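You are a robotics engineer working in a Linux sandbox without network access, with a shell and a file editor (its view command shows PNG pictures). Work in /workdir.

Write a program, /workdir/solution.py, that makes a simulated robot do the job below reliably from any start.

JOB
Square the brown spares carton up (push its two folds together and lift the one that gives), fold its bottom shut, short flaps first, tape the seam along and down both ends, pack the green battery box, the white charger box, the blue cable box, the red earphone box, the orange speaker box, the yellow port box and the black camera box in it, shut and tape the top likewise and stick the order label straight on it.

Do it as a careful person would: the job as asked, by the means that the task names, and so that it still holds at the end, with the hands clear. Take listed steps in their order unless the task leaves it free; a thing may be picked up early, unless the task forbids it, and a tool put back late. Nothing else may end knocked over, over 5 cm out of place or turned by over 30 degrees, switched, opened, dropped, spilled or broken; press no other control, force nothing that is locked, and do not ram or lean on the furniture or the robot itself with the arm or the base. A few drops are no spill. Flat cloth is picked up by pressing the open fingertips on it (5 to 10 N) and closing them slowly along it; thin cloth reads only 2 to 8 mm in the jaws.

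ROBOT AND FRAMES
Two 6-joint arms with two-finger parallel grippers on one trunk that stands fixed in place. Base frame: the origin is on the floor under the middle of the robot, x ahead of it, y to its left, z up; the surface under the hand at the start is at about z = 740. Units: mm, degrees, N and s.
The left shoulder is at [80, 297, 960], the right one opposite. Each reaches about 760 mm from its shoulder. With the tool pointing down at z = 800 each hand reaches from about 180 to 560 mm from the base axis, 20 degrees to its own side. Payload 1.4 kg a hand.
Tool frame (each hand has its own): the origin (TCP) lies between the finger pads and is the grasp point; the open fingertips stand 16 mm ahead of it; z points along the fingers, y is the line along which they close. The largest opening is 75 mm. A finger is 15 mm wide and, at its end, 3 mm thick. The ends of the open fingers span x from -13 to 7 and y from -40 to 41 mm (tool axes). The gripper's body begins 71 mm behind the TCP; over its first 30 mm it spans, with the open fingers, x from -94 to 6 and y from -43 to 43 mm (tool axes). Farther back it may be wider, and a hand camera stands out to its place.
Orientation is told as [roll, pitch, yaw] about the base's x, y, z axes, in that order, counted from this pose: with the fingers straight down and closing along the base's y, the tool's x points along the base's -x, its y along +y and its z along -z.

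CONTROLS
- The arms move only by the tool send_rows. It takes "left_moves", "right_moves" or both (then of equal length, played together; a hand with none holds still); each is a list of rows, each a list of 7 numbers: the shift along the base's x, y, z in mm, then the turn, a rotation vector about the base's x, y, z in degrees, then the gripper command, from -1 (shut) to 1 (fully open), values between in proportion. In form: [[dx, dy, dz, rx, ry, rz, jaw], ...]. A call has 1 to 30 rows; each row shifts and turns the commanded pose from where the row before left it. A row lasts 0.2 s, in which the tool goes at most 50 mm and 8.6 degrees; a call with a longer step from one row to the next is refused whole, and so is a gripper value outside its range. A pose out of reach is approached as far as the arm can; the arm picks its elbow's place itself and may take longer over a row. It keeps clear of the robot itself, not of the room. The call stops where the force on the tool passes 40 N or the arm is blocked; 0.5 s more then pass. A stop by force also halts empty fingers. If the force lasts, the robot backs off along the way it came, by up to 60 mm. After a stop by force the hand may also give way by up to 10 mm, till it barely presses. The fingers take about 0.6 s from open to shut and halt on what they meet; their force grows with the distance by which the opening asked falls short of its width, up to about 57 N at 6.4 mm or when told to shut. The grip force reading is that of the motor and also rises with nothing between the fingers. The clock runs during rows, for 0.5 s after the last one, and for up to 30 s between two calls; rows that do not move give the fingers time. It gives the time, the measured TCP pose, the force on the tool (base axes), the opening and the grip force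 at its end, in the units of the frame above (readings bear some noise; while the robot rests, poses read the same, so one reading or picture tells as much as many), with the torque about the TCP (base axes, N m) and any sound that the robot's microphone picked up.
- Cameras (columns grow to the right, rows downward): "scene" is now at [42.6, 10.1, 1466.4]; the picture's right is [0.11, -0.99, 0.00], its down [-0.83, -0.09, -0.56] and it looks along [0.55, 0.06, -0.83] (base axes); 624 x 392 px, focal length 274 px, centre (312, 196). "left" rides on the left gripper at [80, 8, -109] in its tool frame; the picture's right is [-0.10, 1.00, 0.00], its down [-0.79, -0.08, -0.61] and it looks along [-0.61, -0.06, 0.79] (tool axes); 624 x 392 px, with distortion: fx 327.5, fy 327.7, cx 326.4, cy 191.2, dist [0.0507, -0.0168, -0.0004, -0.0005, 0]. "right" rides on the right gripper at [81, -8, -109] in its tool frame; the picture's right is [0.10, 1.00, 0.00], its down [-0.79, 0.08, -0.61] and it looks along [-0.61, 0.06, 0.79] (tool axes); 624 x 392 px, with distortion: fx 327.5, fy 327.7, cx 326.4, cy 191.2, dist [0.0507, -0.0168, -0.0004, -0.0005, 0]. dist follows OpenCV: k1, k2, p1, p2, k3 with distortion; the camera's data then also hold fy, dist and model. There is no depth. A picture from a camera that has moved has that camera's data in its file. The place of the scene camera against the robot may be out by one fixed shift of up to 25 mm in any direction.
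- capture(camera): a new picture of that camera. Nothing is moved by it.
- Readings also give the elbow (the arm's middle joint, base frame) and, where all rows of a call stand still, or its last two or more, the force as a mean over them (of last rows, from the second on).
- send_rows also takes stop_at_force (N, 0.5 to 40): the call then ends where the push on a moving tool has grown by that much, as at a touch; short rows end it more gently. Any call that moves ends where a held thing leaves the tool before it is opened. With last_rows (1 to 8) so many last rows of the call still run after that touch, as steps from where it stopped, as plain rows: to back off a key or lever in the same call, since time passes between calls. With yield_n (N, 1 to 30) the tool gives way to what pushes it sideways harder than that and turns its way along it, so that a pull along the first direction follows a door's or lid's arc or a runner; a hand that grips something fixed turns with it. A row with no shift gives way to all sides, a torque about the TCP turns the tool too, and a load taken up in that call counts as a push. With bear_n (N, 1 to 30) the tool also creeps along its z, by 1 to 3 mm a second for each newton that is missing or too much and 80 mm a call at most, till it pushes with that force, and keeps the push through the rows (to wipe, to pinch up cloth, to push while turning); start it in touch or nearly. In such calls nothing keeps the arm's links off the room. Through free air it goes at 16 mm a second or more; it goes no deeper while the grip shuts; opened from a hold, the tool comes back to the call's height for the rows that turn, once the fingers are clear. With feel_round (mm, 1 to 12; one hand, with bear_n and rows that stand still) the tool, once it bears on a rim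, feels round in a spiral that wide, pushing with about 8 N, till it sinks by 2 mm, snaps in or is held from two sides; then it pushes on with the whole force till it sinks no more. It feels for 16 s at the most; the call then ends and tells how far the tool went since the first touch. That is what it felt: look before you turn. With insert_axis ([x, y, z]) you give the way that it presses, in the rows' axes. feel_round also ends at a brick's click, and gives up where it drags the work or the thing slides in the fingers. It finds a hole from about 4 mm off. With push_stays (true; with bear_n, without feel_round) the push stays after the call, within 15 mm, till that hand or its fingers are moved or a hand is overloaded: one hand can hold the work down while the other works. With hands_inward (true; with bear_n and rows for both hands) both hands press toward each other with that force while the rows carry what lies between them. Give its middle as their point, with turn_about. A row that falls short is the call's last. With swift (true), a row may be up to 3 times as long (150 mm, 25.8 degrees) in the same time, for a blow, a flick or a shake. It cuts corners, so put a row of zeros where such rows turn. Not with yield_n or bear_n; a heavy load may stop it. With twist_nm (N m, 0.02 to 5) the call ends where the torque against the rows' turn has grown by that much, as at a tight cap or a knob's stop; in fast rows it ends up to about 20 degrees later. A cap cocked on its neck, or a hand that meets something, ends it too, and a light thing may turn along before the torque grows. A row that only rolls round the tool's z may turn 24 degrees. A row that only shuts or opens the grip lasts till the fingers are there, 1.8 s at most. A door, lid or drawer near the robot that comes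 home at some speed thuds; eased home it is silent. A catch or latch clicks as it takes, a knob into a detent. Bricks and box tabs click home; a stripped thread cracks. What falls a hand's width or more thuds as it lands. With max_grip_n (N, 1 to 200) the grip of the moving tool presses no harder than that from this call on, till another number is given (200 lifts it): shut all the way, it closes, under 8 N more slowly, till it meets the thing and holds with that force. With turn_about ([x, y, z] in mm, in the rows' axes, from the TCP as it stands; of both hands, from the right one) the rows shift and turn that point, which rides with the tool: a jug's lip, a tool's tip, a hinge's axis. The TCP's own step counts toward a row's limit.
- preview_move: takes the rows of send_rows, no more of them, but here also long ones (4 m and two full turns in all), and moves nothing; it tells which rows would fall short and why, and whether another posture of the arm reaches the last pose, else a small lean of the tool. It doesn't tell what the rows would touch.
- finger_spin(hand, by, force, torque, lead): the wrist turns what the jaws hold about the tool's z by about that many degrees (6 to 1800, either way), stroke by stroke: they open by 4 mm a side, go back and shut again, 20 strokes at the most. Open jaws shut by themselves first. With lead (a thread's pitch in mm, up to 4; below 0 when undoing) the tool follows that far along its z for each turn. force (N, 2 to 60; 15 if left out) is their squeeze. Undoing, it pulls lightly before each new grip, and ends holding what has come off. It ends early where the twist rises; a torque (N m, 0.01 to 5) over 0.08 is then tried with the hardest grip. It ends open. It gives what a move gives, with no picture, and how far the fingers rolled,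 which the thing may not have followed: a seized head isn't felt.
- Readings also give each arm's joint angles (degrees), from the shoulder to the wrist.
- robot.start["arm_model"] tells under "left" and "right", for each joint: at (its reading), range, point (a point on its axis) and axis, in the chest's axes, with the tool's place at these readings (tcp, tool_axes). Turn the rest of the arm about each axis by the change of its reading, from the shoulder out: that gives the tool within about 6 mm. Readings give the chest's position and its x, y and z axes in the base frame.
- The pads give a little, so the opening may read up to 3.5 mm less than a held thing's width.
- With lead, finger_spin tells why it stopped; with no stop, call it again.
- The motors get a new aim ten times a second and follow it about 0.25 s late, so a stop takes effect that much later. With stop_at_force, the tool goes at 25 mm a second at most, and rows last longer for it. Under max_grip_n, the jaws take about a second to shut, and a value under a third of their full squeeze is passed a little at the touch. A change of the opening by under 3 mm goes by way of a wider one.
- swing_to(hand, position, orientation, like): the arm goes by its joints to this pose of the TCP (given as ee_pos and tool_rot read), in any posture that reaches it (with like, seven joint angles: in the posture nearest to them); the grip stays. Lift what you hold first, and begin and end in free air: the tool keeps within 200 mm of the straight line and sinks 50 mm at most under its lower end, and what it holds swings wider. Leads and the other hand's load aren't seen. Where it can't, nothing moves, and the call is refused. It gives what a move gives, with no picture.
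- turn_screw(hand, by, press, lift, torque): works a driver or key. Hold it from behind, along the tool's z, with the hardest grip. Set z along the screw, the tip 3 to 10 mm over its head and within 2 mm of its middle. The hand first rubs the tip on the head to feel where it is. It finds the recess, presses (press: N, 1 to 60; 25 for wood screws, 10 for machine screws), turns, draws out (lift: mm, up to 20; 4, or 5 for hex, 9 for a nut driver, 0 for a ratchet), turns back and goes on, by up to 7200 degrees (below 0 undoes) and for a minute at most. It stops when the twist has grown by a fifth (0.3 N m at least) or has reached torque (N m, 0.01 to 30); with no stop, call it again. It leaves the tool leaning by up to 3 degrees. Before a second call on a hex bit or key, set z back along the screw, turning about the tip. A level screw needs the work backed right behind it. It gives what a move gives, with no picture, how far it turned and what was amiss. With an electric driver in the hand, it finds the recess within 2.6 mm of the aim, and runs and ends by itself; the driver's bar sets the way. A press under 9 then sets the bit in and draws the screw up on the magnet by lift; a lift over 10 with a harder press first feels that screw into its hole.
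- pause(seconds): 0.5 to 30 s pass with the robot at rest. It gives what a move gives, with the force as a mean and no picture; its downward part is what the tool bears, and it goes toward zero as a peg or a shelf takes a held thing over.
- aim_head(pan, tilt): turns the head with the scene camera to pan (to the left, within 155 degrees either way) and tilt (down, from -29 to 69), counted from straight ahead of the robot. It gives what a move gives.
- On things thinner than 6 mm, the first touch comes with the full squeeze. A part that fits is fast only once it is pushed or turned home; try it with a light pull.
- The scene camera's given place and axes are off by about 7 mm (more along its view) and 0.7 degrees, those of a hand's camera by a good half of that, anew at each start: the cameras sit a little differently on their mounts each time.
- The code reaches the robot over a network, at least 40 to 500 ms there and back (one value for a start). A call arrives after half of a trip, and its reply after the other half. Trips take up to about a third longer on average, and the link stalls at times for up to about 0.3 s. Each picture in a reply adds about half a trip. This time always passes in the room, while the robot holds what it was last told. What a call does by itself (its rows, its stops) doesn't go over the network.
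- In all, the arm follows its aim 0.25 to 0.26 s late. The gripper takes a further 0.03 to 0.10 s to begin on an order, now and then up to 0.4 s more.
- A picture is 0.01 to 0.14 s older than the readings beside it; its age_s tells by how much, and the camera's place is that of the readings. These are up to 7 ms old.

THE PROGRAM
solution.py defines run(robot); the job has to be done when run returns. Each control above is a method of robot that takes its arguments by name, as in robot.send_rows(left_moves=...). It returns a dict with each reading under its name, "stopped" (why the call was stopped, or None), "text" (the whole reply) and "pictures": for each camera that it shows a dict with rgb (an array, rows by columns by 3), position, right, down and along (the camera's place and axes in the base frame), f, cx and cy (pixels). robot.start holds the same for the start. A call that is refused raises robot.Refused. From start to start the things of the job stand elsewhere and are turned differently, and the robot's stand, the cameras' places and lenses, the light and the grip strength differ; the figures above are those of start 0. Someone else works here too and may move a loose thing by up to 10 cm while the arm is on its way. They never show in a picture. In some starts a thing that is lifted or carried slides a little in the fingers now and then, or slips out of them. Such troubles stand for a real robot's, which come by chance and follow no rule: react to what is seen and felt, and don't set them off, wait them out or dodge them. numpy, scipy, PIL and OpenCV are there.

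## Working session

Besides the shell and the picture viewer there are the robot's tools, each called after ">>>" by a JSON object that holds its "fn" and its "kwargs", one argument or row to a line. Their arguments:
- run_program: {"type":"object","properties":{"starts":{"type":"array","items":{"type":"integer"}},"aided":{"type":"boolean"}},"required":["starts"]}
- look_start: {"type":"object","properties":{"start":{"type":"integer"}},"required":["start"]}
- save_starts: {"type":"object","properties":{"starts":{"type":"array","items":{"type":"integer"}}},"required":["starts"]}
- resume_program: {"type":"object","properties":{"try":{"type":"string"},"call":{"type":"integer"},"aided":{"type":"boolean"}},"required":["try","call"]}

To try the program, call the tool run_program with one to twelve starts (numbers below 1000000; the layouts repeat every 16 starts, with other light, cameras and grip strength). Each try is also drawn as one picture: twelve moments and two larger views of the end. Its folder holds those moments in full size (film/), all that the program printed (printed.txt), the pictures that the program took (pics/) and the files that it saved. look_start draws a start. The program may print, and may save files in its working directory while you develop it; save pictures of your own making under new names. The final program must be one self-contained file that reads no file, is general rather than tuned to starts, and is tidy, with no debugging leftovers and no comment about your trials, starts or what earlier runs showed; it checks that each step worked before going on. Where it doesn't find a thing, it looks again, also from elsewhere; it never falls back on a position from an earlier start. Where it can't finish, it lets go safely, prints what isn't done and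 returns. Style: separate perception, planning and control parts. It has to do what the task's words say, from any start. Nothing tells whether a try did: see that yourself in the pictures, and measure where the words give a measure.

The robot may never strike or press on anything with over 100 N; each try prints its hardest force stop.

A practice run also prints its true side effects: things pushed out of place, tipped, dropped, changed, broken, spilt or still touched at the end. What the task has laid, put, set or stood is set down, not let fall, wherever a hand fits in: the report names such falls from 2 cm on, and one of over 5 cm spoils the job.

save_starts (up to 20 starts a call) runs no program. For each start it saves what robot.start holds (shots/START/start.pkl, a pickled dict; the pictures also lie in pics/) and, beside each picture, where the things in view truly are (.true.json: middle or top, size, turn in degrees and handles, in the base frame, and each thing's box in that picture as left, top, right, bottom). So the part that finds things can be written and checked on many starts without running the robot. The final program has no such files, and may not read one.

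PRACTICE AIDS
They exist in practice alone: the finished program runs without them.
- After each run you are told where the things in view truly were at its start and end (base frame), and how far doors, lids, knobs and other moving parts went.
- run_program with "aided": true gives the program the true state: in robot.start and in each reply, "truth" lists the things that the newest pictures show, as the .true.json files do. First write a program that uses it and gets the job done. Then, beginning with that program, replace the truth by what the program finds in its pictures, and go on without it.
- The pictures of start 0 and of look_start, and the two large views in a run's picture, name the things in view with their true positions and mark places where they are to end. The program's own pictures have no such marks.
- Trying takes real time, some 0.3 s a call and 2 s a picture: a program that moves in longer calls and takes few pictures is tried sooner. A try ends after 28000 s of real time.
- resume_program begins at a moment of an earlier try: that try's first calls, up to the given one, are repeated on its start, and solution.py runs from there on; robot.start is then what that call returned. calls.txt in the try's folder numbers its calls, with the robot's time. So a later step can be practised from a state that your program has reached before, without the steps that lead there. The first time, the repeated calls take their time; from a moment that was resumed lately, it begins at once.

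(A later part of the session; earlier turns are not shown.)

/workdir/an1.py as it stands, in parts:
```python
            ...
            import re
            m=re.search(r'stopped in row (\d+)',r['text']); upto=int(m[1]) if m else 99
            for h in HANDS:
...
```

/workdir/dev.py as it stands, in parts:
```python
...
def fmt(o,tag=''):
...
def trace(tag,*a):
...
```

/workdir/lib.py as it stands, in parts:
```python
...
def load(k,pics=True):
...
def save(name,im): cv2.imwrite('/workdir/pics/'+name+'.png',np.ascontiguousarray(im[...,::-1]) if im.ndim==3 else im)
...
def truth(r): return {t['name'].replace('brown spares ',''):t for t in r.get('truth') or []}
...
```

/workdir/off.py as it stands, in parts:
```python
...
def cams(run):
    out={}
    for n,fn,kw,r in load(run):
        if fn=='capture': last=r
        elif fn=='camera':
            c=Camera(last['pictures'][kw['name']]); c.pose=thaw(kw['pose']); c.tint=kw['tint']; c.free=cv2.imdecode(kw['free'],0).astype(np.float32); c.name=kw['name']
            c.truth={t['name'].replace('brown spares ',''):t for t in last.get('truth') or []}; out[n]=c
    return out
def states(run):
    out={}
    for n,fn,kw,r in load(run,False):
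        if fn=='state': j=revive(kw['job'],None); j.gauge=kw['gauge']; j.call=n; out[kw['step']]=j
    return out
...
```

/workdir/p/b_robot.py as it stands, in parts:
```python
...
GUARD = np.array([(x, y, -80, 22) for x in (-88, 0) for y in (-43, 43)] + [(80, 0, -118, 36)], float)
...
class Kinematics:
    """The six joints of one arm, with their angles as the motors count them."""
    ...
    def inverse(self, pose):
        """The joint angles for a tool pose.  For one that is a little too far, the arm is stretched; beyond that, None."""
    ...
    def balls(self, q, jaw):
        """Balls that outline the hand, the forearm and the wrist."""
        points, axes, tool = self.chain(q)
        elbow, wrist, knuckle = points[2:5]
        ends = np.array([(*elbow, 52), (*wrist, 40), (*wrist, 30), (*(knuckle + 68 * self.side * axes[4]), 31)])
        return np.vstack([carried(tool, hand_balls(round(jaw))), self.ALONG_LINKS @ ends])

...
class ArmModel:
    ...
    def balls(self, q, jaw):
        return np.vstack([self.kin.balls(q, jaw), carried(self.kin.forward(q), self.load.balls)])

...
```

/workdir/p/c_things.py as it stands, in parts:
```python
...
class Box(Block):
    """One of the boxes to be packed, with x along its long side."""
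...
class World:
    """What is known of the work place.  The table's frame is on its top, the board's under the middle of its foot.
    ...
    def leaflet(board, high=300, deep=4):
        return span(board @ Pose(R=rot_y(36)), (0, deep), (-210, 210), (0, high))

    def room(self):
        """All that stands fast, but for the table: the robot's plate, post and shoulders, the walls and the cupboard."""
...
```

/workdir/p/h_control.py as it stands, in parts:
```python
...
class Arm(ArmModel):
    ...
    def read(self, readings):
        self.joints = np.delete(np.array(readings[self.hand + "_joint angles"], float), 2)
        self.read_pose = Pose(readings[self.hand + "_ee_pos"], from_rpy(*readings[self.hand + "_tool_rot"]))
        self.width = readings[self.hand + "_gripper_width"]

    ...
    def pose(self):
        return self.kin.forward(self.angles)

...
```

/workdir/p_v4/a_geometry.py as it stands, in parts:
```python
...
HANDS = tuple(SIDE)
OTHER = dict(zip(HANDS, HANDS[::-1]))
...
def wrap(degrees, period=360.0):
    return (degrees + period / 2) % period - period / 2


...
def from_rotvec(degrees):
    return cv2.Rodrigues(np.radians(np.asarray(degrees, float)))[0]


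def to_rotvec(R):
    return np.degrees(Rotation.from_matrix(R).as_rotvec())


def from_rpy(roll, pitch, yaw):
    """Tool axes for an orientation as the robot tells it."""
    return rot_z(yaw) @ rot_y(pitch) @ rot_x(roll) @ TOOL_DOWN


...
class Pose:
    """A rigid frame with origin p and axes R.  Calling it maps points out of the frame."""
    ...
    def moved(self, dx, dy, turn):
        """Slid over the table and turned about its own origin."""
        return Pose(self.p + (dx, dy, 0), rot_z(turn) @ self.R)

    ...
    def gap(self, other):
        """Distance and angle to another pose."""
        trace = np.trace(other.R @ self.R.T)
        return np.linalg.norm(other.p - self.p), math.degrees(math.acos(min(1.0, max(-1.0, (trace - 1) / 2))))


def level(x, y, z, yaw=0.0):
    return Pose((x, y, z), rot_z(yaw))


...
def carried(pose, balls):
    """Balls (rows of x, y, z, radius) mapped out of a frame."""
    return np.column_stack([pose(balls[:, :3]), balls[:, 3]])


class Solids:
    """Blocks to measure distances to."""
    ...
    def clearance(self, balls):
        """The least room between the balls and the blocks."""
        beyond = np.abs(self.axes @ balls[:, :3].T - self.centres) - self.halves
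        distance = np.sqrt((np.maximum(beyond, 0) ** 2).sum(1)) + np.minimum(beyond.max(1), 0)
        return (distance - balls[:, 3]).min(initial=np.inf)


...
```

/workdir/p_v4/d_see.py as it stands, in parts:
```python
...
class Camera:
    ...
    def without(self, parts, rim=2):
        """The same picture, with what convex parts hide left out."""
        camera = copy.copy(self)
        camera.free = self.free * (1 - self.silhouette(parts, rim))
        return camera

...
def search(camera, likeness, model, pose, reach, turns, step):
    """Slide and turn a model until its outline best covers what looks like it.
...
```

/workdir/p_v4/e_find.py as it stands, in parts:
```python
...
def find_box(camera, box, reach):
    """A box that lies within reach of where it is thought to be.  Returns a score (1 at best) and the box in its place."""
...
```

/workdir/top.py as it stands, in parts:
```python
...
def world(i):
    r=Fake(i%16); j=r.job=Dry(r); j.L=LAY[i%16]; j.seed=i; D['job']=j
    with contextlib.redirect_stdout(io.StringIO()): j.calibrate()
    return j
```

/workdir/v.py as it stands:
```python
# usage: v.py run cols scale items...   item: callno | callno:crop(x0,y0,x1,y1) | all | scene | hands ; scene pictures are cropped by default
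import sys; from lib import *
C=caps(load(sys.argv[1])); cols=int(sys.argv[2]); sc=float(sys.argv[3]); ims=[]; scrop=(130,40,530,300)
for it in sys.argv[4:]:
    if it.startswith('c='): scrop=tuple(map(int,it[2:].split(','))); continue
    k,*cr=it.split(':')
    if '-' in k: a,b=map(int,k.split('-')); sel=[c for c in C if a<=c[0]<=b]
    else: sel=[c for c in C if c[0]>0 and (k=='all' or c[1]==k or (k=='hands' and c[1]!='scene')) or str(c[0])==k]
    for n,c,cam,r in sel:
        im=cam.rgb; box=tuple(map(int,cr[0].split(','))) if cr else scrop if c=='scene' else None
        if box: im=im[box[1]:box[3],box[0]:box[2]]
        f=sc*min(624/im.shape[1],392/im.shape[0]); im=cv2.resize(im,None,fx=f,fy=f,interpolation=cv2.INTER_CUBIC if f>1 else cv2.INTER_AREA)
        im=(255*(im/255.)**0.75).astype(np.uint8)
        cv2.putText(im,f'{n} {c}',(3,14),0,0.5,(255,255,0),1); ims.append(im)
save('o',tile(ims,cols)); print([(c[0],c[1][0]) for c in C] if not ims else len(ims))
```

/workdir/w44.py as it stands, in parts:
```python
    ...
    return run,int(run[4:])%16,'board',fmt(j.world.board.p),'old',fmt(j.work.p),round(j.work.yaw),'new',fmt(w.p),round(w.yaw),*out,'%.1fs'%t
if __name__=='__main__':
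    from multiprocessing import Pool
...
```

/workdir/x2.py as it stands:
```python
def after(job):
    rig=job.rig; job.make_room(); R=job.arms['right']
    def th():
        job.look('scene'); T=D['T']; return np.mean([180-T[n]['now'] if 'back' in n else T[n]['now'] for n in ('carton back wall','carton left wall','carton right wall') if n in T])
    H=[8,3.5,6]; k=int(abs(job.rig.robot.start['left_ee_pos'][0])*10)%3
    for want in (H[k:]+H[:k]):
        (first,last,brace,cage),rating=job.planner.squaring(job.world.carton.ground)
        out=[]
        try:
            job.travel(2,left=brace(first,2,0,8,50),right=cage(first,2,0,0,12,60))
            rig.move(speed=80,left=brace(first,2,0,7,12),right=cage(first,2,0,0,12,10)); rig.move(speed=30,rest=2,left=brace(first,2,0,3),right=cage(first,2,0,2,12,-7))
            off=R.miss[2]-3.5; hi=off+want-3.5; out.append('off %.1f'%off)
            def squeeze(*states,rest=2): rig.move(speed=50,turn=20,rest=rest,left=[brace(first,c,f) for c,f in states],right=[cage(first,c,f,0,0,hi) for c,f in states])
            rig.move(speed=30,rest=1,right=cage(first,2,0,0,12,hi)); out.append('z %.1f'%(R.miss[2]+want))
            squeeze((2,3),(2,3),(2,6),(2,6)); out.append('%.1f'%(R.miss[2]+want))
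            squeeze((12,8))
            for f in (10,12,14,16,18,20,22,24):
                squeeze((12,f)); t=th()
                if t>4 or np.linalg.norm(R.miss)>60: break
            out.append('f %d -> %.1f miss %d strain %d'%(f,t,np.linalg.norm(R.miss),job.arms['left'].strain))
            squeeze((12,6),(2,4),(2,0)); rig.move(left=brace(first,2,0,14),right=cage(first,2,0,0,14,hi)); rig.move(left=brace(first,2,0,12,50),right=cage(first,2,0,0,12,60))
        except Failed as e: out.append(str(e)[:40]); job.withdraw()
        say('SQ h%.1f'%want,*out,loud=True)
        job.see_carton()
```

```bash
cd /workdir && cat > w45.py <<'E'
# w45.py RUN hand calls : commanded rows
import sys
from off import *
run,h,cs=sys.argv[1:4]; cs=list(map(int,cs.split(','))); K=Kinematics(h); S=states(run)
for n,fn,kw,r in load(run,False):
    if fn=='start': C=Pose(r[h+'_ee_pos'],from_rpy(*r[h+'_tool_rot']))
    if fn=='swing_to' and kw['hand']==h: C=Pose(kw['position'],from_rpy(*kw['orientation']))
    if fn!='send_rows': continue
    rows=kw.get(h+'_moves',[]); room=World().room()
    for k,row in enumerate(rows):
        C=Pose(C.p+row[:3],from_rotvec(np.array(row[3:6]))@C.R)
        if n in cs and k<int(sys.argv[4]):
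            q=K.inverse(C); B=K.balls(q,0) if q is not None else None
            print('  r',k+1,fmt(C.p),'q',q is not None and fmt(q),'step',fmt(np.array(row[:6])),B is not None and 'plate/post/shL/shR '+fmt(np.array([Solids([b]).clearance(B) for b in room])),'guard %d'%Solids([World.PLATE]).clearance(carried(C,GUARD)))
    M=Pose(r[h+'_ee_pos'],from_rpy(*r[h+'_tool_rot']))
    if n in cs: print(run,n,len(rows),'meas',fmt(M.p),'q',fmt(np.delete(r[h+'_joint angles'],2)),'gap',np.round(C.gap(M),1),fmt(C.p-M.p),'F',r[h+'_wrist_force'],r['stopped'])
    if r['stopped'] or h+' hand out of reach' in r['text']: C=M
E
export OMP_NUM_THREADS=1; timeout 100 python3 w45.py 079_123 right 183,184 10 | cut -c1-150; timeout 100 python3 w45.py 079_109 left 212,213 12 | cut -c1-150 | tail -13;  timeout 100 python3 w45.py 079_103 left 356 12 | cut -c1-150
```

```text
  r 1 [201,102,1229] q [85,-8,91,18,124,-16] step [-7,18,0,-5,-3,5] plate/post/shL/shR [278,77,267,154] guard 262
  r 2 [195,106,1255] q [86,-6,85,21,123,-21] step [-6,4,26,-2,-4,3] plate/post/shL/shR [294,74,284,155] guard 288
  r 3 [187,108,1286] q [87,-4,77,25,121,-28] step [-8,3,31,-2,-5,3] plate/post/shL/shR [295,71,307,156] guard 320
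  r 4 [179,109,1316] q [88,-2,70,28,120,-34] step [-8,0,30,-2,-5,3] plate/post/shL/shR [296,67,331,157] guard 351
  r 5 [171,107,1345] q [89,-1,62,32,119,-41] step [-8,-2,29,-2,-5,3] plate/post/shL/shR [296,61,355,157] guard 381
  r 6 [162,103,1372] q [90,1,55,36,117,-47] step [-9,-4,27,-1,-6,3] plate/post/shL/shR [296,55,381,157] guard 411
  r 7 [165,99,1386] q [90,3,50,39,116,-50] step [2,-4,14,-1,-3,1] plate/post/shL/shR [296,58,395,157] guard 426
  r 8 [185,90,1370] q [86,1,54,39,115,-43] step [20,-9,-16,1,6,-3] plate/post/shL/shR [296,76,388,157] guard 407
  r 9 [201,84,1362] q [83,0,56,39,113,-38] step [16,-7,-8,2,4,-2] plate/post/shL/shR [296,90,387,157] guard 397
  r 10 [217,80,1350] q [79,-1,58,39,112,-34] step [16,-3,-12,1,4,-2] plate/post/shL/shR [296,105,381,157] guard 384
079_123 183 30 meas [161,107,1344] q [90,1,58,38,117,-44] gap [380.9 123.5] [252,-213,-190] F [-0.4, -5.2, -13.3] None
  r 1 [164,97,1376] q [90,0,56,34,118,-46] step [3,-10,33,6,-2,-1] plate/post/shL/shR [296,56,387,157] guard 410
079_123 184 1 meas [161,109,1340] q [90,2,58,39,117,-44] gap [38.2  6.8] [3,-12,36] F [0.6, -3.1, -11.8] None
  r 8 [323,4,945] q [55,-4,132,11,119,102] step [9,-7,12,-3,-2,1] plate/post/shL/shR [114,180,118,206] guard 96
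  r 9 [336,-5,963] q [55,-5,132,7,121,103] step [13,-9,19,-4,-3,1] plate/post/shL/shR [132,181,119,204] guard 111
  r 10 [336,-5,963] q [55,-5,132,7,121,103] step [0,0,0,0,0,0] plate/post/shL/shR [132,181,119,204] guard 111
079_109 212 10 meas [304,23,921] q [55,-5,134,17,119,102] gap [59.8 12.1] [31,-28,43] F [-9.1, 6.2, 0.3] None
  r 1 [336,-5,963] q [55,-5,132,7,121,103] step [0,0,0,0,0,0] plate/post/shL/shR [132,181,119,204] guard 111
  r 2 [332,1,978] q [55,-8,131,11,121,103] step [-4,6,15,0,0,0] plate/post/shL/shR [141,181,123,208] guard 120
  r 3 [334,9,973] q [52,-9,135,6,117,97] step [2,8,-5,0,-1,-3] plate/post/shL/shR [136,188,114,220] guard 117
  r 4 [338,15,976] q [49,-11,136,3,113,92] step [4,6,3,1,-1,-3] plate/post/shL/shR [136,195,110,232] guard 119
  r 5 [342,21,978] q [47,-12,137,0,109,87] step [4,6,2,1,-1,-3] plate/post/shL/shR [135,201,106,245] guard 118
  r 6 [346,27,980] q [44,-13,138,-2,105,82] step [4,6,2,1,-1,-3] plate/post/shL/shR [134,207,104,258] guard 117
  r 7 [346,27,980] q [44,-13,138,-2,105,82] step [0,0,0,0,0,0] plate/post/shL/shR [134,207,104,258] guard 117
  r 8 [346,27,980] q [44,-13,138,-2,105,82] step [0,0,0,0,0,0] plate/post/shL/shR [134,207,104,258] guard 117
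079_109 213 8 meas [321,49,931] q [44,-11,139,9,105,81] gap [59.2 12.8] [25,-22,49] F [-0.1, 0.9, 0.2] stopped in row 8 (left hand): the arm was block
  r 1 [731,44,745] q [16,94,21,12,84,83] step [-9,5,-32,2,3,0] plate/post/shL/shR [126,353,174,470] guard 408
  r 2 [730,45,736] q [16,96,20,11,84,83] step [-1,0,-8,0,0,0] plate/post/shL/shR [124,353,173,470] guard 407
  r 3 [717,50,710] q [16,97,21,14,84,83] step [-13,5,-27,2,4,0] plate/post/shL/shR [122,352,173,470] guard 399
  r 4 [698,56,678] q [16,98,22,17,85,82] step [-19,7,-32,2,5,0] plate/post/shL/shR [119,352,172,470] guard 388
  r 5 [698,56,678] q [16,98,22,17,85,82] step [0,0,0,0,0,0] plate/post/shL/shR [119,352,172,470] guard 388
079_103 356 5 meas [738,35,770] q [16,92,23,8,83,84] gap [103.   14.3] [-40,21,-92] F [4.3, -2.3, 0.6] stopped in row 5 (left hand): the arm was block
```

```bash
cd /workdir; sed -n '183,186p' runs/079_start123/calls.txt | cut -c1-300
```

```text
183 417.2 s send_rows
184 418.2 s send_rows
185 420.1 s send_rows
186 421.1 s send_rows
```

```bash
cd /workdir && cat > w46.py <<'E'
import sys,glob,re,pickle
from off import *
def one(run):
    out=[]; bad={h:False for h in HANDS}
    try: L=list(load(run,False))
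    except Exception: return out
    C=None
    for n,fn,kw,r in L:
        if not isinstance(r,dict) or 'left_ee_pos' not in r: continue
        M={h:Pose(r[h+'_ee_pos'],from_rpy(*r[h+'_tool_rot'])) for h in HANDS}
        if fn=='start':
            if n>0 or r['time_s']>0: return out
            C=dict(M); M0=dict(M)
        if C is None: return out
        if fn=='swing_to': C[kw['hand']]=Pose(kw['position'],from_rpy(*kw['orientation'])); bad[kw['hand']]=False
        if fn=='send_rows':
            for h in HANDS:
                rows=np.array(kw.get(h+'_moves',[])); C0=C[h]
                for row in rows: C[h]=Pose(C[h].p+row[:3],from_rotvec(row[3:6])@C[h].R)
                st=r['stopped'] or ''; blk='blocked' in st and h in st
                if len(rows) and not bad[h] and (blk or not st and 'out of reach' not in r['text']):
                    g=C[h].gap(M[h])
                    if blk and int(re.search(r'row (\d+)',st)[1])!=len(rows): pass
                    elif blk or g[0]>50 or g[1]>10.5:
                        d=lambda a,b:np.r_[a.p-b.p,to_rotvec(a.R@b.R.T)]
                        out.append(dict(run=run,n=n,h=h,blk=blk,rows=rows,both=len(kw.get(OTHER[h]+'_moves',[]))>0,gap=d(C[h],M[h]),gap0=d(C0,M0[h]),net=d(C[h],C0),got=d(M[h],M0[h]),F=np.array(r[h+'_wrist_force']),dt=r['time_s']-t0,w=r[h+'_gripper_width']))
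                if st or h+' hand out of reach' in r['text']: C[h]=M[h]; bad[h]=True
        M0=M; t0=r['time_s']
    return out
if __name__=='__main__':
    from multiprocessing import Pool
    R=[p.split('/')[1].replace('start','') for p in sorted(glob.glob('runs/0[5-9]*_*'))]
    O=sum(Pool(2).map(one,R),[]); pickle.dump(O,open('blk.pkl','wb')); print(len(O),sum(o['blk'] for o in O))
E
cat > w47.py <<'E'
import pickle,numpy as np
O=pickle.load(open('blk.pkl','rb')); N=np.linalg.norm; u=lambda v:v/max(N(v),1e-9)
def show(o):
    nz=[r for r in o['rows'] if N(r[:6])>1e-6]; last=nz[-1] if nz else np.zeros(7); z=next((k for k,r in enumerate(o['rows'][::-1]) if N(r[:6])>1e-6),99)
    g=o['gap']; print(o['run'],o['n'],o['h'][0],'B' if o['blk'] else '-','2' if o['both'] else '1','rows %d z%d dt%.1f'%(len(o['rows']),z,o['dt']-.2*len(o['rows'])),'gap %d %.1f'%(N(g[:3]),N(g[3:])),'g0 %d %.1f'%(N(o['gap0'][:3]),N(o['gap0'][3:])),'net %d %.1f'%(N(o['net'][:3]),N(o['net'][3:])),'got %d %.1f'%(N(o['got'][:3]),N(o['got'][3:])),'g.net %d %.1f'%(g[:3]@u(o['net'][:3]),g[3:]@u(o['net'][3:])),'last %d g.last %d'%(N(last[:3]),g[:3]@u(last[:3])),'gz %d'%g[2],'F %.0f'%N(o['F']))
for o in O:
    if o['blk']: show(o)
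print()
seen=set()
for o in sorted(O,key=lambda o:-N(o['gap'][3:])):
    k=(o['h'],o['both'],min(len(o['rows'])//3,5),N(o['rows'][-1][:6])<1e-6,o['w']>15,o['w']>30)
    if not o['blk'] and k not in seen and N(o['gap'][3:])>11.8: seen.add(k); show(o)
E
export OMP_NUM_THREADS=1; timeout 550 python3 w46.py && python3 w47.py
```

```text
3162 14
055_37 174 r B 1 rows 30 z2 dt1.2 gap 80 18.5 g0 21 3.0 net 744 152.3 got 709 162.8 g.net 58 -9.7 last 37 g.last 74 gz 65 F 4
055_43 147 r B 1 rows 30 z2 dt1.4 gap 73 14.9 g0 29 4.0 net 630 173.2 got 600 166.1 g.net 59 6.5 last 24 g.last 65 gz 71 F 2
055_45 135 r B 1 rows 30 z2 dt1.2 gap 83 18.3 g0 37 2.7 net 650 166.8 got 619 178.0 g.net 68 -11.7 last 29 g.last 70 gz 79 F 3
063_39 106 l B 2 rows 3 z2 dt1.4 gap 163 30.8 g0 143 26.9 net 13 2.7 got 7 1.2 g.net 157 30.7 last 13 g.last 157 gz 36 F 2
064_59 258 l B 2 rows 5 z0 dt1.1 gap 61 13.8 g0 62 12.8 net 35 14.6 got 31 11.8 g.net 5 1.7 last 9 g.last 2 gz 49 F 0
070_64 196 l B 2 rows 6 z0 dt1.2 gap 62 13.6 g0 61 12.5 net 35 15.1 got 33 12.8 g.net 9 1.7 last 7 g.last 5 gz 50 F 1
074_107 165 r B 2 rows 9 z0 dt1.3 gap 69 12.4 g0 63 10.5 net 72 21.0 got 51 6.7 g.net 66 9.0 last 3 g.last 66 gz 68 F 2
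074_107 207 r B 2 rows 9 z0 dt1.4 gap 75 12.5 g0 67 10.3 net 72 21.0 got 47 7.1 g.net 70 8.7 last 3 g.last 72 gz 75 F 3
074_107 249 r B 2 rows 9 z0 dt1.5 gap 74 12.7 g0 65 10.3 net 72 21.0 got 45 6.8 g.net 70 8.9 last 3 g.last 71 gz 74 F 1
074_91 206 r B 2 rows 9 z0 dt1.4 gap 78 13.5 g0 65 9.9 net 73 20.9 got 43 6.9 g.net 74 9.5 last 4 g.last 76 gz 78 F 2
079_103 356 l B 1 rows 5 z1 dt1.1 gap 102 14.3 g0 33 3.6 net 109 13.4 got 39 2.8 g.net 102 14.3 last 37 g.last 102 gz -92 F 5
079_107 230 l B 2 rows 7 z2 dt1.4 gap 61 13.8 g0 68 13.6 net 31 13.7 got 28 11.4 g.net -1 1.2 last 9 g.last -4 gz 50 F 0
079_109 213 l B 2 rows 8 z2 dt1.1 gap 59 12.8 g0 59 12.1 net 36 15.0 got 32 13.1 g.net 9 1.3 last 7 g.last 5 gz 48 F 1
079_113 334 l B 1 rows 8 z0 dt0.9 gap 23 6.5 g0 12 1.7 net 58 2.3 got 44 9.5 g.net 18 -3.4 last 9 g.last 18 gz 22 F 5

063_39 77 l - 2 rows 3 z2 dt0.8 gap 156 29.7 g0 143 27.1 net 13 2.7 got 0 0.2 g.net 150 29.5 last 13 g.last 150 gz 38 F 27
063_39 77 r - 2 rows 3 z2 dt0.8 gap 114 26.2 g0 107 24.1 net 10 2.6 got 2 0.6 g.net 112 25.8 last 10 g.last 112 gz 50 F 22
051_36 84 l - 2 rows 30 z2 dt0.9 gap 115 23.2 g0 37 8.8 net 92 11.8 got 13 2.7 g.net 114 23.1 last 11 g.last -113 gz 22 F 22
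055_39 164 l - 2 rows 22 z0 dt0.6 gap 116 22.6 g0 82 14.3 net 39 9.1 got 2 0.7 g.net 109 22.3 last 1 g.last 66 gz -98 F 16
073_87 183 l - 2 rows 10 z5 dt0.7 gap 115 22.5 g0 106 18.9 net 17 4.6 got 1 0.3 g.net 68 19.0 last 2 g.last 65 gz -96 F 17
051_42 511 r - 1 rows 20 z0 dt0.8 gap 80 21.2 g0 33 5.4 net 242 13.4 got 187 29.3 g.net 65 -10.6 last 12 g.last 65 gz 29 F 14
051_34 57 r - 2 rows 30 z2 dt0.8 gap 100 21.2 g0 42 7.4 net 30 18.6 got 77 4.8 g.net -33 21.2 last 6 g.last -84 gz 57 F 21
079_116 479 l - 2 rows 8 z3 dt0.6 gap 104 20.5 g0 91 16.9 net 20 4.8 got 1 0.3 g.net 79 17.3 last 3 g.last 77 gz -80 F 18
072_81 437 l - 1 rows 12 z2 dt1.1 gap 94 18.8 g0 55 10.3 net 46 26.1 got 31 22.6 g.net 78 9.1 last 21 g.last 93 gz -56 F 14
072_81 451 l - 2 rows 9 z0 dt1.0 gap 94 18.5 g0 72 13.6 net 25 5.4 got 2 0.6 g.net 89 18.5 last 4 g.last 88 gz -56 F 16
079_103 180 l - 2 rows 13 z4 dt0.7 gap 91 18.1 g0 74 13.4 net 23 5.1 got 2 0.5 g.net 80 18.0 last 3 g.last 79 gz -67 F 13
055_40 80 r - 2 rows 11 z9 dt0.6 gap 86 17.7 g0 29 6.9 net 61 12.5 got 4 1.7 g.net 86 17.7 last 30 g.last 86 gz -62 F 10
064_58 439 l - 2 rows 2 z0 dt0.8 gap 82 17.3 g0 45 9.0 net 32 4.2 got 8 5.0 g.net 78 14.4 last 16 g.last 78 gz -18 F 19
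070_70 351 r - 2 rows 2 z0 dt0.9 gap 88 16.6 g0 78 15.0 net 21 2.8 got 12 1.2 g.net 88 16.5 last 10 g.last 88 gz -64 F 10
073_87 474 l - 2 rows 14 z11 dt0.7 gap 95 15.0 g0 103 18.5 net 19 5.1 got 3 0.5 g.net -43 -10.6 last 6 g.last -45 gz -85 F 18
064_52 69 r - 2 rows 6 z2 dt0.6 gap 50 14.7 g0 69 14.6 net 49 4.0 got 29 2.9 g.net -34 11.9 last 7 g.last -37 gz 17 F 10
051_36 83 r - 2 rows 26 z0 dt1.1 gap 68 14.6 g0 19 4.5 net 138 1.0 got 98 10.8 g.net 57 -10.6 last 5 g.last 58 gz 35 F 14
051_39 132 r - 1 rows 30 z2 dt0.7 gap 76 14.5 g0 37 4.7 net 625 164.6 got 605 174.3 g.net 57 -9.3 last 28 g.last 64 gz 71 F 6
055_39 162 l - 1 rows 4 z0 dt0.6 gap 82 14.2 g0 9 1.5 net 93 14.6 got 13 1.3 g.net 82 14.2 last 27 g.last 82 gz -76 F 14
070_68 196 l - 2 rows 5 z0 dt0.6 gap 59 13.8 g0 60 12.9 net 33 13.9 got 32 10.6 g.net 5 1.7 last 9 g.last 4 gz 47 F 4
072_81 449 l - 2 rows 7 z2 dt1.1 gap 72 13.6 g0 94 18.5 net 25 5.4 got 2 0.5 g.net -65 -13.6 last 8 g.last -66 gz -49 F 16
051_36 66 r - 2 rows 11 z0 dt0.9 gap 66 13.6 g0 84 19.4 net 38 17.6 got 56 11.4 g.net 39 -12.7 last 5 g.last 57 gz 34 F 14
064_48 200 l - 2 rows 6 z0 dt0.6 gap 59 13.6 g0 60 12.5 net 34 15.1 got 32 12.0 g.net 7 2.4 last 7 g.last 3 gz 47 F 3
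064_55 267 r - 1 rows 10 z1 dt1.5 gap 95 13.3 g0 20 1.7 net 111 10.6 got 37 1.4 g.net 95 13.2 last 32 g.last 95 gz -83 F 10
055_41 370 r - 1 rows 6 z0 dt0.7 gap 63 13.1 g0 57 11.9 net 114 0.1 got 120 1.2 g.net -63 13.0 last 7 g.last -61 gz 63 F 9
064_49 133 r - 2 rows 2 z0 dt0.6 gap 42 12.6 g0 40 11.9 net 11 5.0 got 15 4.6 g.net -17 9.5 last 5 g.last -15 gz 21 F 10
079_103 375 l - 1 rows 10 z1 dt0.6 gap 76 12.5 g0 91 12.2 net 74 1.9 got 65 2.8 g.net 24 -0.5 last 7 g.last 36 gz -64 F 8
070_71 162 r - 2 rows 9 z0 dt0.8 gap 63 12.5 g0 69 9.3 net 69 24.0 got 51 8.4 g.net 57 10.7 last 7 g.last 62 gz 63 F 10
079_103 374 l - 1 rows 5 z1 dt0.6 gap 91 12.2 g0 13 0.7 net 108 13.8 got 26 1.1 g.net 90 12.2 last 39 g.last 90 gz -82 F 14
074_100 422 r - 2 rows 8 z0 dt0.9 gap 38 12.2 g0 10 3.5 net 63 12.8 got 33 2.7 g.net 29 11.8 last 7 g.last 0 gz -1 F 6
064_49 134 r - 2 rows 3 z0 dt0.6 gap 42 12.1 g0 42 12.6 net 19 4.6 got 17 5.8 g.net -16 8.8 last 15 g.last -9 gz 13 F 8
055_39 152 r - 1 rows 12 z0 dt0.6 gap 67 12.0 g0 29 7.8 net 84 7.8 got 122 10.7 g.net -66 -8.0 last 6 g.last -3 gz 67 F 11
055_36 78 r - 2 rows 10 z1 dt1.5 gap 58 11.8 g0 6 1.1 net 93 13.7 got 42 1.4 g.net 54 11.8 last 23 g.last 57 gz 33 F 12
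```

```bash
cd /workdir && export OMP_NUM_THREADS=1; timeout 100 python3 v.py 079_113 3 0.9 324 326 328; timeout 100 python3 w45.py 079_113 left 330,333,334,335,336 9 | cut -c1-190; grep -E "^#33[0-2]" runs/079_start113/trace.txt | cut -c1-200; python3 - <<'E'
from PIL import Image
import glob
a=Image.open('/workdir/pics/o.png'); b=Image.open(sorted(glob.glob('/workdir/runs/079_start113/film/*'))[-1]); print(b.size)
f=Image.open('/workdir/runs/079_start113/film.png'); print(f.size); f=f.crop((0,f.size[1]-f.size[0]*392//1248-20,f.size[0],f.size[1]))
W=Image.new('RGB',(max(a.size[0],f.size[0]),a.size[1]+f.size[1])); W.paste(a,(0,0)); W.paste(f,(0,a.size[1])); W.save('/workdir/pics/o.png')
E
```

```text
3
  r 1 [660,85,777] q [14,81,27,37,60,-32] step [3,-4,2,0,-1,-1] plate/post/shL/shR [157,358,173,480] guard 381
  r 2 [661,83,772] q [14,83,24,38,60,-32] step [1,-2,-4,0,0,0] plate/post/shL/shR [152,358,174,479] guard 382
  r 3 [662,82,768] q [14,85,20,40,60,-32] step [1,-2,-4,0,0,0] plate/post/shL/shR [148,359,175,479] guard 383
  r 4 [669,78,768] q [14,85,20,37,60,-31] step [7,-3,0,-1,-2,0] plate/post/shL/shR [146,358,175,478] guard 390
  r 5 [669,77,763] q [15,86,20,36,60,-31] step [0,-1,-4,0,0,0] plate/post/shL/shR [145,358,175,478] guard 389
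  r 6 [669,77,763] q [15,86,20,36,60,-31] step [0,0,0,0,0,0] plate/post/shL/shR [145,358,175,478] guard 389
079_113 330 6 meas [678,78,782] q [14,86,16,38,60,-32] gap [21.2  2.5] [-10,-1,-19] F [-3.1, 2.0, 2.6] None
  r 1 [686,69,806] q [15,82,20,34,60,-31] step [17,-8,43,-1,-6,0] plate/post/shL/shR [152,356,173,476] guard 405
079_113 333 1 meas [692,72,817] q [14,85,14,36,60,-32] gap [12.8  1.7] [-7,-3,-11] F [0.4, 0.8, 1.2] None
  r 1 [686,69,806] q [15,82,20,34,60,-31] step [0,0,0,0,0,0] plate/post/shL/shR [152,356,173,476] guard 405
  r 2 [680,80,801] q [14,80,26,33,59,-33] step [-6,11,-5,0,1,-1] plate/post/shL/shR [159,358,172,481] guard 401
  r 3 [679,86,809] q [13,77,30,32,58,-34] step [-1,6,8,0,0,-1] plate/post/shL/shR [166,358,171,484] guard 402
  r 4 [675,89,817] q [13,75,33,31,57,-34] step [-3,3,8,0,0,0] plate/post/shL/shR [172,357,168,485] guard 399
  r 5 [672,93,824] q [12,72,37,30,57,-34] step [-3,4,7,0,0,0] plate/post/shL/shR [178,356,166,486] guard 396
  r 6 [668,97,831] q [12,69,41,30,57,-35] step [-4,4,7,0,0,0] plate/post/shL/shR [184,354,164,487] guard 392
  r 7 [664,101,837] q [12,67,44,29,56,-35] step [-4,4,7,0,0,0] plate/post/shL/shR [190,351,163,489] guard 387
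  r 8 [659,105,844] q [11,64,48,28,56,-35] step [-5,4,7,0,0,0] plate/post/shL/shR [196,349,161,490] guard 382
079_113 334 8 meas [658,99,821] q [12,82,15,50,56,-36] gap [23.7  6.5] [1,6,23] F [-2.3, 0.8, 4.9] stopped in row 8 (left hand): the arm was blocked (hand on something outside); the commande
  r 1 [661,100,830] q [12,78,21,46,57,-36] step [4,0,9,0,-2,0] plate/post/shL/shR [165,362,172,488] guard 388
079_113 335 1 meas [642,103,792] q [12,82,19,50,56,-36] gap [43.3  6.3] [19,-3,39] F [-22.1, 6.0, -0.4] None
079_113 336 0 meas [621,109,769] q [9,83,25,50,45,-40] gap [74.2 14.1] [41,-9,61] F [-97.2, 14.4, 17.6] stopped in row 2 (left hand): the arm was blocked (hand on something outside); the com
#332 664s failed the left hand has missed its grasp
(640, 400)
(1280, 1000)
```

View /workdir/pics/o.png

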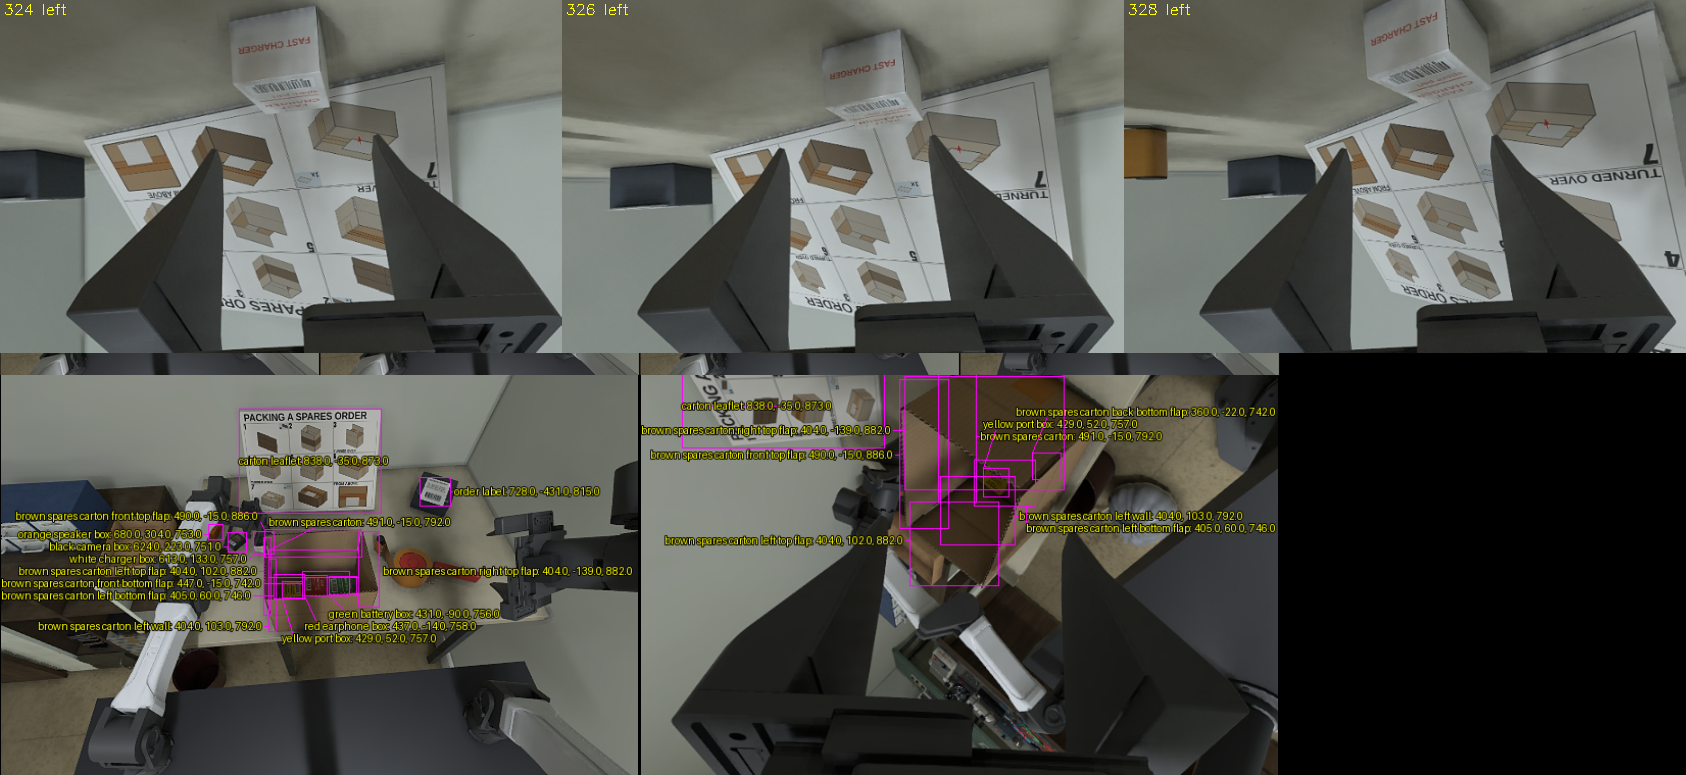

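```bash
cd /workdir && grep -n "^def \|^class " p/d_see.py p/e_find.py | cut -d: -f3- | tr '\n' ' '; echo; sed -n '/^def box_colour\|^def box_/,/^def find_packed/p' p/e_find.py | head -90; grep -n "white" p/d_see.py p/e_find.py | cut -c1-200
```

```text
class Camera: def sample(image, pixels): def ramp(values, zero, one): def grid(x, y, z, count=30): def filled(camera, image, width): def like_card(camera): def like_table(camera): def like_paper(camera, gaps=30): def like_label(camera): def like_hue(camera, hue): def like_gun(camera): def like_orange(camera): def like_black(camera): def like_box(camera, box): def search(camera, likeness, model, pose, reach, turns, step): class Outline: class Creases(Outline): def refine(misses, x, spread, scale): def fit(cameras, likeness, model, spread, reaches=(8, 4, 3, 2)): def settle(cameras, likeness, model, pose): def table_tint(camera): def tint_round(camera, ground): def card_tint(cameras, ground): def flat_parts(ground): def find_flat_carton(camera): def search_carton(camera, seen, carton, reach, turns=range(-30, 31, 6)): def find_carton(cameras, guesses, reach): def has_moved(camera, carton): def fit_carton(cameras, carton): def find_table(camera, ground): def find_board(camera, table): def find_gun(cameras, near, reach, turns): def find_label(camera, near, reach, turns): def find_box(camera, box, reach): def find_boxes(camera, world, names): def find_packed(camera, lid, box, others): def tape_share(camera, lid, start, end): def fingertip_pixels(cameras, expected): class Calibration: class HandShot(Camera): 
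p/d_see.py:139:    if box.name == "white":
p/e_find.py:139:    for name in sorted(names, key=lambda name: name in ("white", "black")):
```

```bash
cd /workdir && sed -n '/^def like_paper/,/^def like_label/p;/^def like_box/,/^class Creases/p;/^def fit/,$p' p/d_see.py; sed -n '/^def find_box(/,/^def tape_share/p' p/e_find.py; grep -n "def without" -A10 p/d_see.py
```

```text
def like_paper(camera, gaps=30):
    red, blue, bright = cv2.split(camera.colour)
    bluish = ramp(np.abs(red), 0.12, 0.07) * ramp(blue, 0.035, 0.085) * ramp(blue, 0.34, 0.26)
    return filled(camera, bluish * ramp(bright, -0.65, -0.35), gaps)


def like_label(camera):
def like_box(camera, box):
    """With its print and its bar code filled in."""
    if box.name == "white":
        return like_paper(camera)
    like = {"orange": like_orange, "black": like_black}.get(box.name) or partial(like_hue, hue=HUES[box.name])
    steepness = abs(unit(camera.pose.p - box.pose.p)[2])
    return filled(camera, like(camera) * camera.free, 28 * steepness)


def search(camera, likeness, model, pose, reach, turns, step):
    """Slide and turn a model until its outline best covers what looks like it.

    model(pose) gives convex parts.  Returns the score (1 at best) and the pose.
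    """
    height = pose.p[2]
    outlines = [[camera.cast(part, height)[:, :2] - pose.p[:2] for part in model(pose.moved(0, 0, turn))] for turn in turns]
    rim = 4
    half = int(max(np.abs(part).max() for parts in outlines for part in parts) / step) + rim + 1
    slide = int(reach / step)
    line = np.arange(-half - slide, half + slide + 1) * step
    pixels = camera.project(pose.p + np.dstack([*np.meshgrid(line, line), np.zeros((len(line),) * 2)]))
    evidence = sample((2 * likeness - 1) * camera.free, pixels)
    best = (-np.inf, pose)
    for turn, parts in zip(turns, outlines):
        inside = np.zeros((2 * half + 1,) * 2, np.uint8)
        for part in parts:
            cv2.fillConvexPoly(inside, cv2.convexHull(np.int32((part / step + half) * 16)), 1, shift=4)
        around = cv2.dilate(inside, cv2.getStructuringElement(cv2.MORPH_ELLIPSE, (2 * rim + 1,) * 2)) - inside
        template = 0.7 * inside / inside.sum() - 0.3 * around / around.sum()
        _, score, _, at = cv2.minMaxLoc(cv2.matchTemplate(evidence, template.astype(np.float32), cv2.TM_CCORR))
        if score > best[0]:
            best = (score, pose.moved((at[0] - slide) * step, (at[1] - slide) * step, turn))
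    return best


class Outline:
    """Points along a model's outline in one picture, each paired with the nearest matching border there."""

    def __init__(self, camera, likeness, parts, reach):
        self.camera = camera
        corners = np.vstack(parts)
        ends, share = self.rim_points(camera, parts)
        points = corners[ends[:, 0]] + share[:, None] * (corners[ends[:, 1]] - corners[ends[:, 0]])
        pixels = camera.project(points)
        along = unit(camera.project(points + 0.01 * (corners[ends[:, 1]] - corners[ends[:, 0]])) - pixels)
        normals = along[:, ::-1] * (1, -1)
        shift, shown, found = self.borders(camera, likeness, pixels, normals, reach)
        self.shown = shown.sum()
        self.ends, self.share, self.normals = ends[found], share[found, None], normals[found]
        self.targets = (pixels + normals * shift[:, None])[found]

    @staticmethod
    def rim_points(camera, parts):
        """Pairs of corners, and shares of the way between them, that lie on the outline of all parts together."""
        flat = camera.ideal(np.vstack(parts)) * camera.K[0, 0]
        firsts = np.cumsum([0] + [len(part) for part in parts])
        hulls = [a + cv2.convexHull(flat[a:b].astype(np.float32), returnPoints=False)[:, 0] for a, b in zip(firsts, firsts[1:])]
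        edges = np.vstack([np.c_[hull, np.roll(hull, -1)] for hull in hulls])
        runs = flat[edges[:, 1]] - flat[edges[:, 0]]
        outward = unit(runs + 1e-9)[:, ::-1] * (1, -1)
        spacing = np.clip(np.ptp(flat, axis=0).max() / 50, 2, 12)
        counts = np.minimum(np.linalg.norm(runs, axis=1) // spacing, 80).astype(int)
        edge = np.repeat(np.arange(len(edges)), counts)
        share = np.concatenate([(np.arange(n) + 0.5) / max(n, 1) for n in counts])
        beside = flat[edges[edge, 0]] + share[:, None] * runs[edge] + 0.5 * outward[edge]
        beyond = beside @ outward.T - (flat[edges[:, 0]] * outward).sum(1)
        clear = (np.maximum.reduceat(beyond, np.cumsum([0] + [len(hull) for hull in hulls[:-1]]), axis=1) > 0.4).all(1)
        return edges[edge[clear]], share[clear]

    @staticmethod
    def borders(camera, likeness, pixels, normals, reach):
        """How far out along each normal the border lies, whether that place is in view, and whether one was found."""
        if not len(pixels):
            return np.zeros(0), np.zeros(0, bool), np.zeros(0, bool)
        out = np.arange(-2 * reach - 7, 2 * reach + 8) / 2
        probes = pixels[:, None] + normals[:, None] * out[:, None]
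        free = sliding_window_view(sample(camera.free, probes), 15, axis=1).min(-1) > 0.9
        drop = sliding_window_view(sample(likeness, probes), 15, axis=1) @ np.sign(7 - np.arange(15)) / 7 * free
        best = (drop - 0.15 * np.abs(out[7:-7]) / reach).argmax(1)
        rows = np.arange(len(best))
        rgb = sample(camera.rgb, probes)[rows[:, None], best[:, None] + np.arange(2, 13)]
        contrast = rgb[:, :1] - rgb[:, -1:]
        inside = np.clip(((rgb - rgb[:, -1:]) * contrast).sum(-1) / ((contrast ** 2).sum(-1) + 1e-6), 0, 1)
        return out[best + 7] + (inside.sum(1) - 5.5) / 2, free[:, 2 * reach], drop[rows, best] > 0.35

    def misses(self, corners, pose=None):
        """By how many pixels the outline of a model with these corners misses the borders."""
        a, b = corners[self.ends[:, 0]], corners[self.ends[:, 1]]
        return ((self.camera.project(a + self.share * (b - a), pose) - self.targets) * self.normals).sum(1)


class Creases(Outline):
def fit(cameras, likeness, model, spread, reaches=(8, 4, 3, 2)):
    """Fit the values x of model(x), a list of convex parts, to pictures.

    Returns x and the share of the visible outline that lies on a border of the wanted colour.
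    """
    spread = np.array(spread, float)
    x = np.zeros(len(spread))
    maps = [likeness(camera) for camera in cameras]
    for reach in reaches:
        outlines = [Outline(camera, seen, model(x), reach) for camera, seen in zip(cameras, maps)]

        def misses(values):
            corners = np.vstack(model(values))
            return np.concatenate([outline.misses(corners) for outline in outlines])

        x = refine(misses, x, spread, max(reach / 4, 0.6))
    return x, (np.abs(misses(x)) < 1.5).sum() / max(sum(outline.shown for outline in outlines), 10)


def find_box(camera, box, reach):
    """A box that lies within reach of where it is thought to be.  Returns a score (1 at best) and the box in its place."""
    def parts(pose):
        return [box.at(pose).corners]
    seen, pose = like_box(camera, box), box.pose
    if reach > 40:
        pose = search(camera, seen, parts, pose, reach, range(0, 180, 30), 4)[1]
    score, pose = search(camera, seen, parts, Pose(pose.p, box.pose.R), 10 if reach > 40 else reach, range(-90, 90, 5), 1.5)
    x, _ = fit([camera], lambda _: seen, lambda x: parts(pose.moved(*x)), (3, 3, 4), (4, 3, 2))
    return score, box.at(pose.moved(*x))


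def find_boxes(camera, world, names):
    """Those of the named boxes that show on the table, other than where they were missed before the last time."""
    known = [World.leaflet(world.board), Label.feeder(world.feeder), Gun.blocks(world.gun)[2], *world.boxes.values()]
    camera = camera.without([block.corners for block in known] + Label.parts(world.feeder) + world.carton.parts() + Gun.parts(world.gun))
    camera.free *= camera.silhouette(World.tiles(world.table), 1)
    found = {}
    for name in sorted(names, key=lambda name: name in ("white", "black")):
        taken = [box.corners for box in [*found.values(), *[box for box in world.missed[:-1] if box.name == name]]]
        score, box = find_box(camera.without(taken), Box(name, world.table.shifted(UP * Box.SIZES[name][2] / 2)), 500)
        trace("boxes", (score, box))
        if score > 0.5:
            found[name] = box
    return found


def find_packed(camera, lid, box, others):
    """A box that lies anywhere on its level in the open carton, whose walls tint the light.  Returns a score and the box in its place."""
    inside = span(lid, (-Carton.LONG / 2, Carton.LONG / 2), (-Carton.WIDE / 2, Carton.WIDE / 2), (-Carton.HIGH, -40))
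    camera.free *= camera.silhouette([inside.corners])
    camera.tint = np.median(camera.raw_colour[camera.free > 0], axis=0) - CARD_COLOUR
    return find_box(camera.without([lid(other.corners) for other in others]), box, 200)


def tape_share(camera, lid, start, end):
53:    def without(self, parts, rim=2):
54-        """The same picture, with what convex parts hide left out."""
55-        camera = copy.copy(self)
56-        camera.free = self.free * (1 - self.silhouette(parts, rim))
57-        return camera
58-
59-    def colours_at(self, points):
60-        """The unbalanced colours of those of a grid of points that are in view."""
61-        pixels = self.project(points)
62-        return sample(self.raw_colour, pixels)[sample(self.free, pixels) > 0.9]
63-
```

```bash
cd /workdir && cat > w48.py <<'E'
import sys,glob,re,pickle
from off import *
def one(run):
    out=[]
    try:
        ns=[int(m[1]) for l in open('runs/'+run.replace('_','_start')+'/trace.txt') if (m:=re.match(r'#(\d+) \d+s box \(\S+ whi\S+\(e',l))]
        if not ns: return out
        C=cams(run); j=states(run)[2]
    except Exception as e: return out
    for n in ns:
        c=C.get(n); t=c and c.truth.get('white charger box')
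        if t: out.append((run,n,c,t,j.world.board))
    return out
if __name__=='__main__':
    from multiprocessing import Pool
    R=[p.split('/')[1].replace('start','') for p in sorted(glob.glob('runs/0[6-9]*_*'))]
    O=sum(Pool(2).map(one,R),[]); pickle.dump(O,open('white.pkl','wb')); print(len(O),O[0][3])
E
cat > w49.py <<'E'
import pickle
from off import *
def one(o):
    run,n,c,t,board=o; T=level(*t['middle'],t['turned'] if 'turned' in t else t['turn']); ex=Box('white',T.moved(4,-4,3)); out=[]
    for cam in (c,c.without([World.leaflet(board).corners])):
        s,b=find_box(cam,ex,30); out+=[s,np.linalg.norm((b.pose.p-T.p)[:2]),abs(wrap(b.pose.yaw-T.yaw,180))]
    return run,n,out
if __name__=='__main__':
    from multiprocessing import Pool
    R=Pool(2).map(one,pickle.load(open('white.pkl','rb')))
    for r in R:
        if max(r[2][1],r[2][4])>7 or max(r[2][2],r[2][5])>8: print(r[0],r[1],np.round(r[2],2))
    print(np.round(np.percentile([r[2] for r in R],(5,50,90),axis=0),2))
E
export OMP_NUM_THREADS=1; timeout 500 python3 w48.py && timeout 100 python3 w49.py
```

```text
132 {'name': 'white charger box', 'centre': [581.0, 145.0, 757.0], 'size': [46.0, 62.0, 34.0], 'yaw': 12.0, 'tilt': 0, 'foot_top_z': [740.0, 774.0]}multiprocessing.pool.RemoteTraceback: 
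"""
Traceback (most recent call last):
  File "/workdir/w49.py", line 4, in one
    run,n,c,t,board=o; T=level(*t['middle'],t['turned'] if 'turned' in t else t['turn']); ex=Box('white',T.moved(4,-4,3)); out=[]
                                ~^^^^^^^^^^
KeyError: 'middle'
"""

The above exception was the direct cause of the following exception:

Traceback (most recent call last):
  File "/workdir/w49.py", line 10, in <module>
    R=Pool(2).map(one,pickle.load(open('white.pkl','rb')))
KeyError: 'middle'
```

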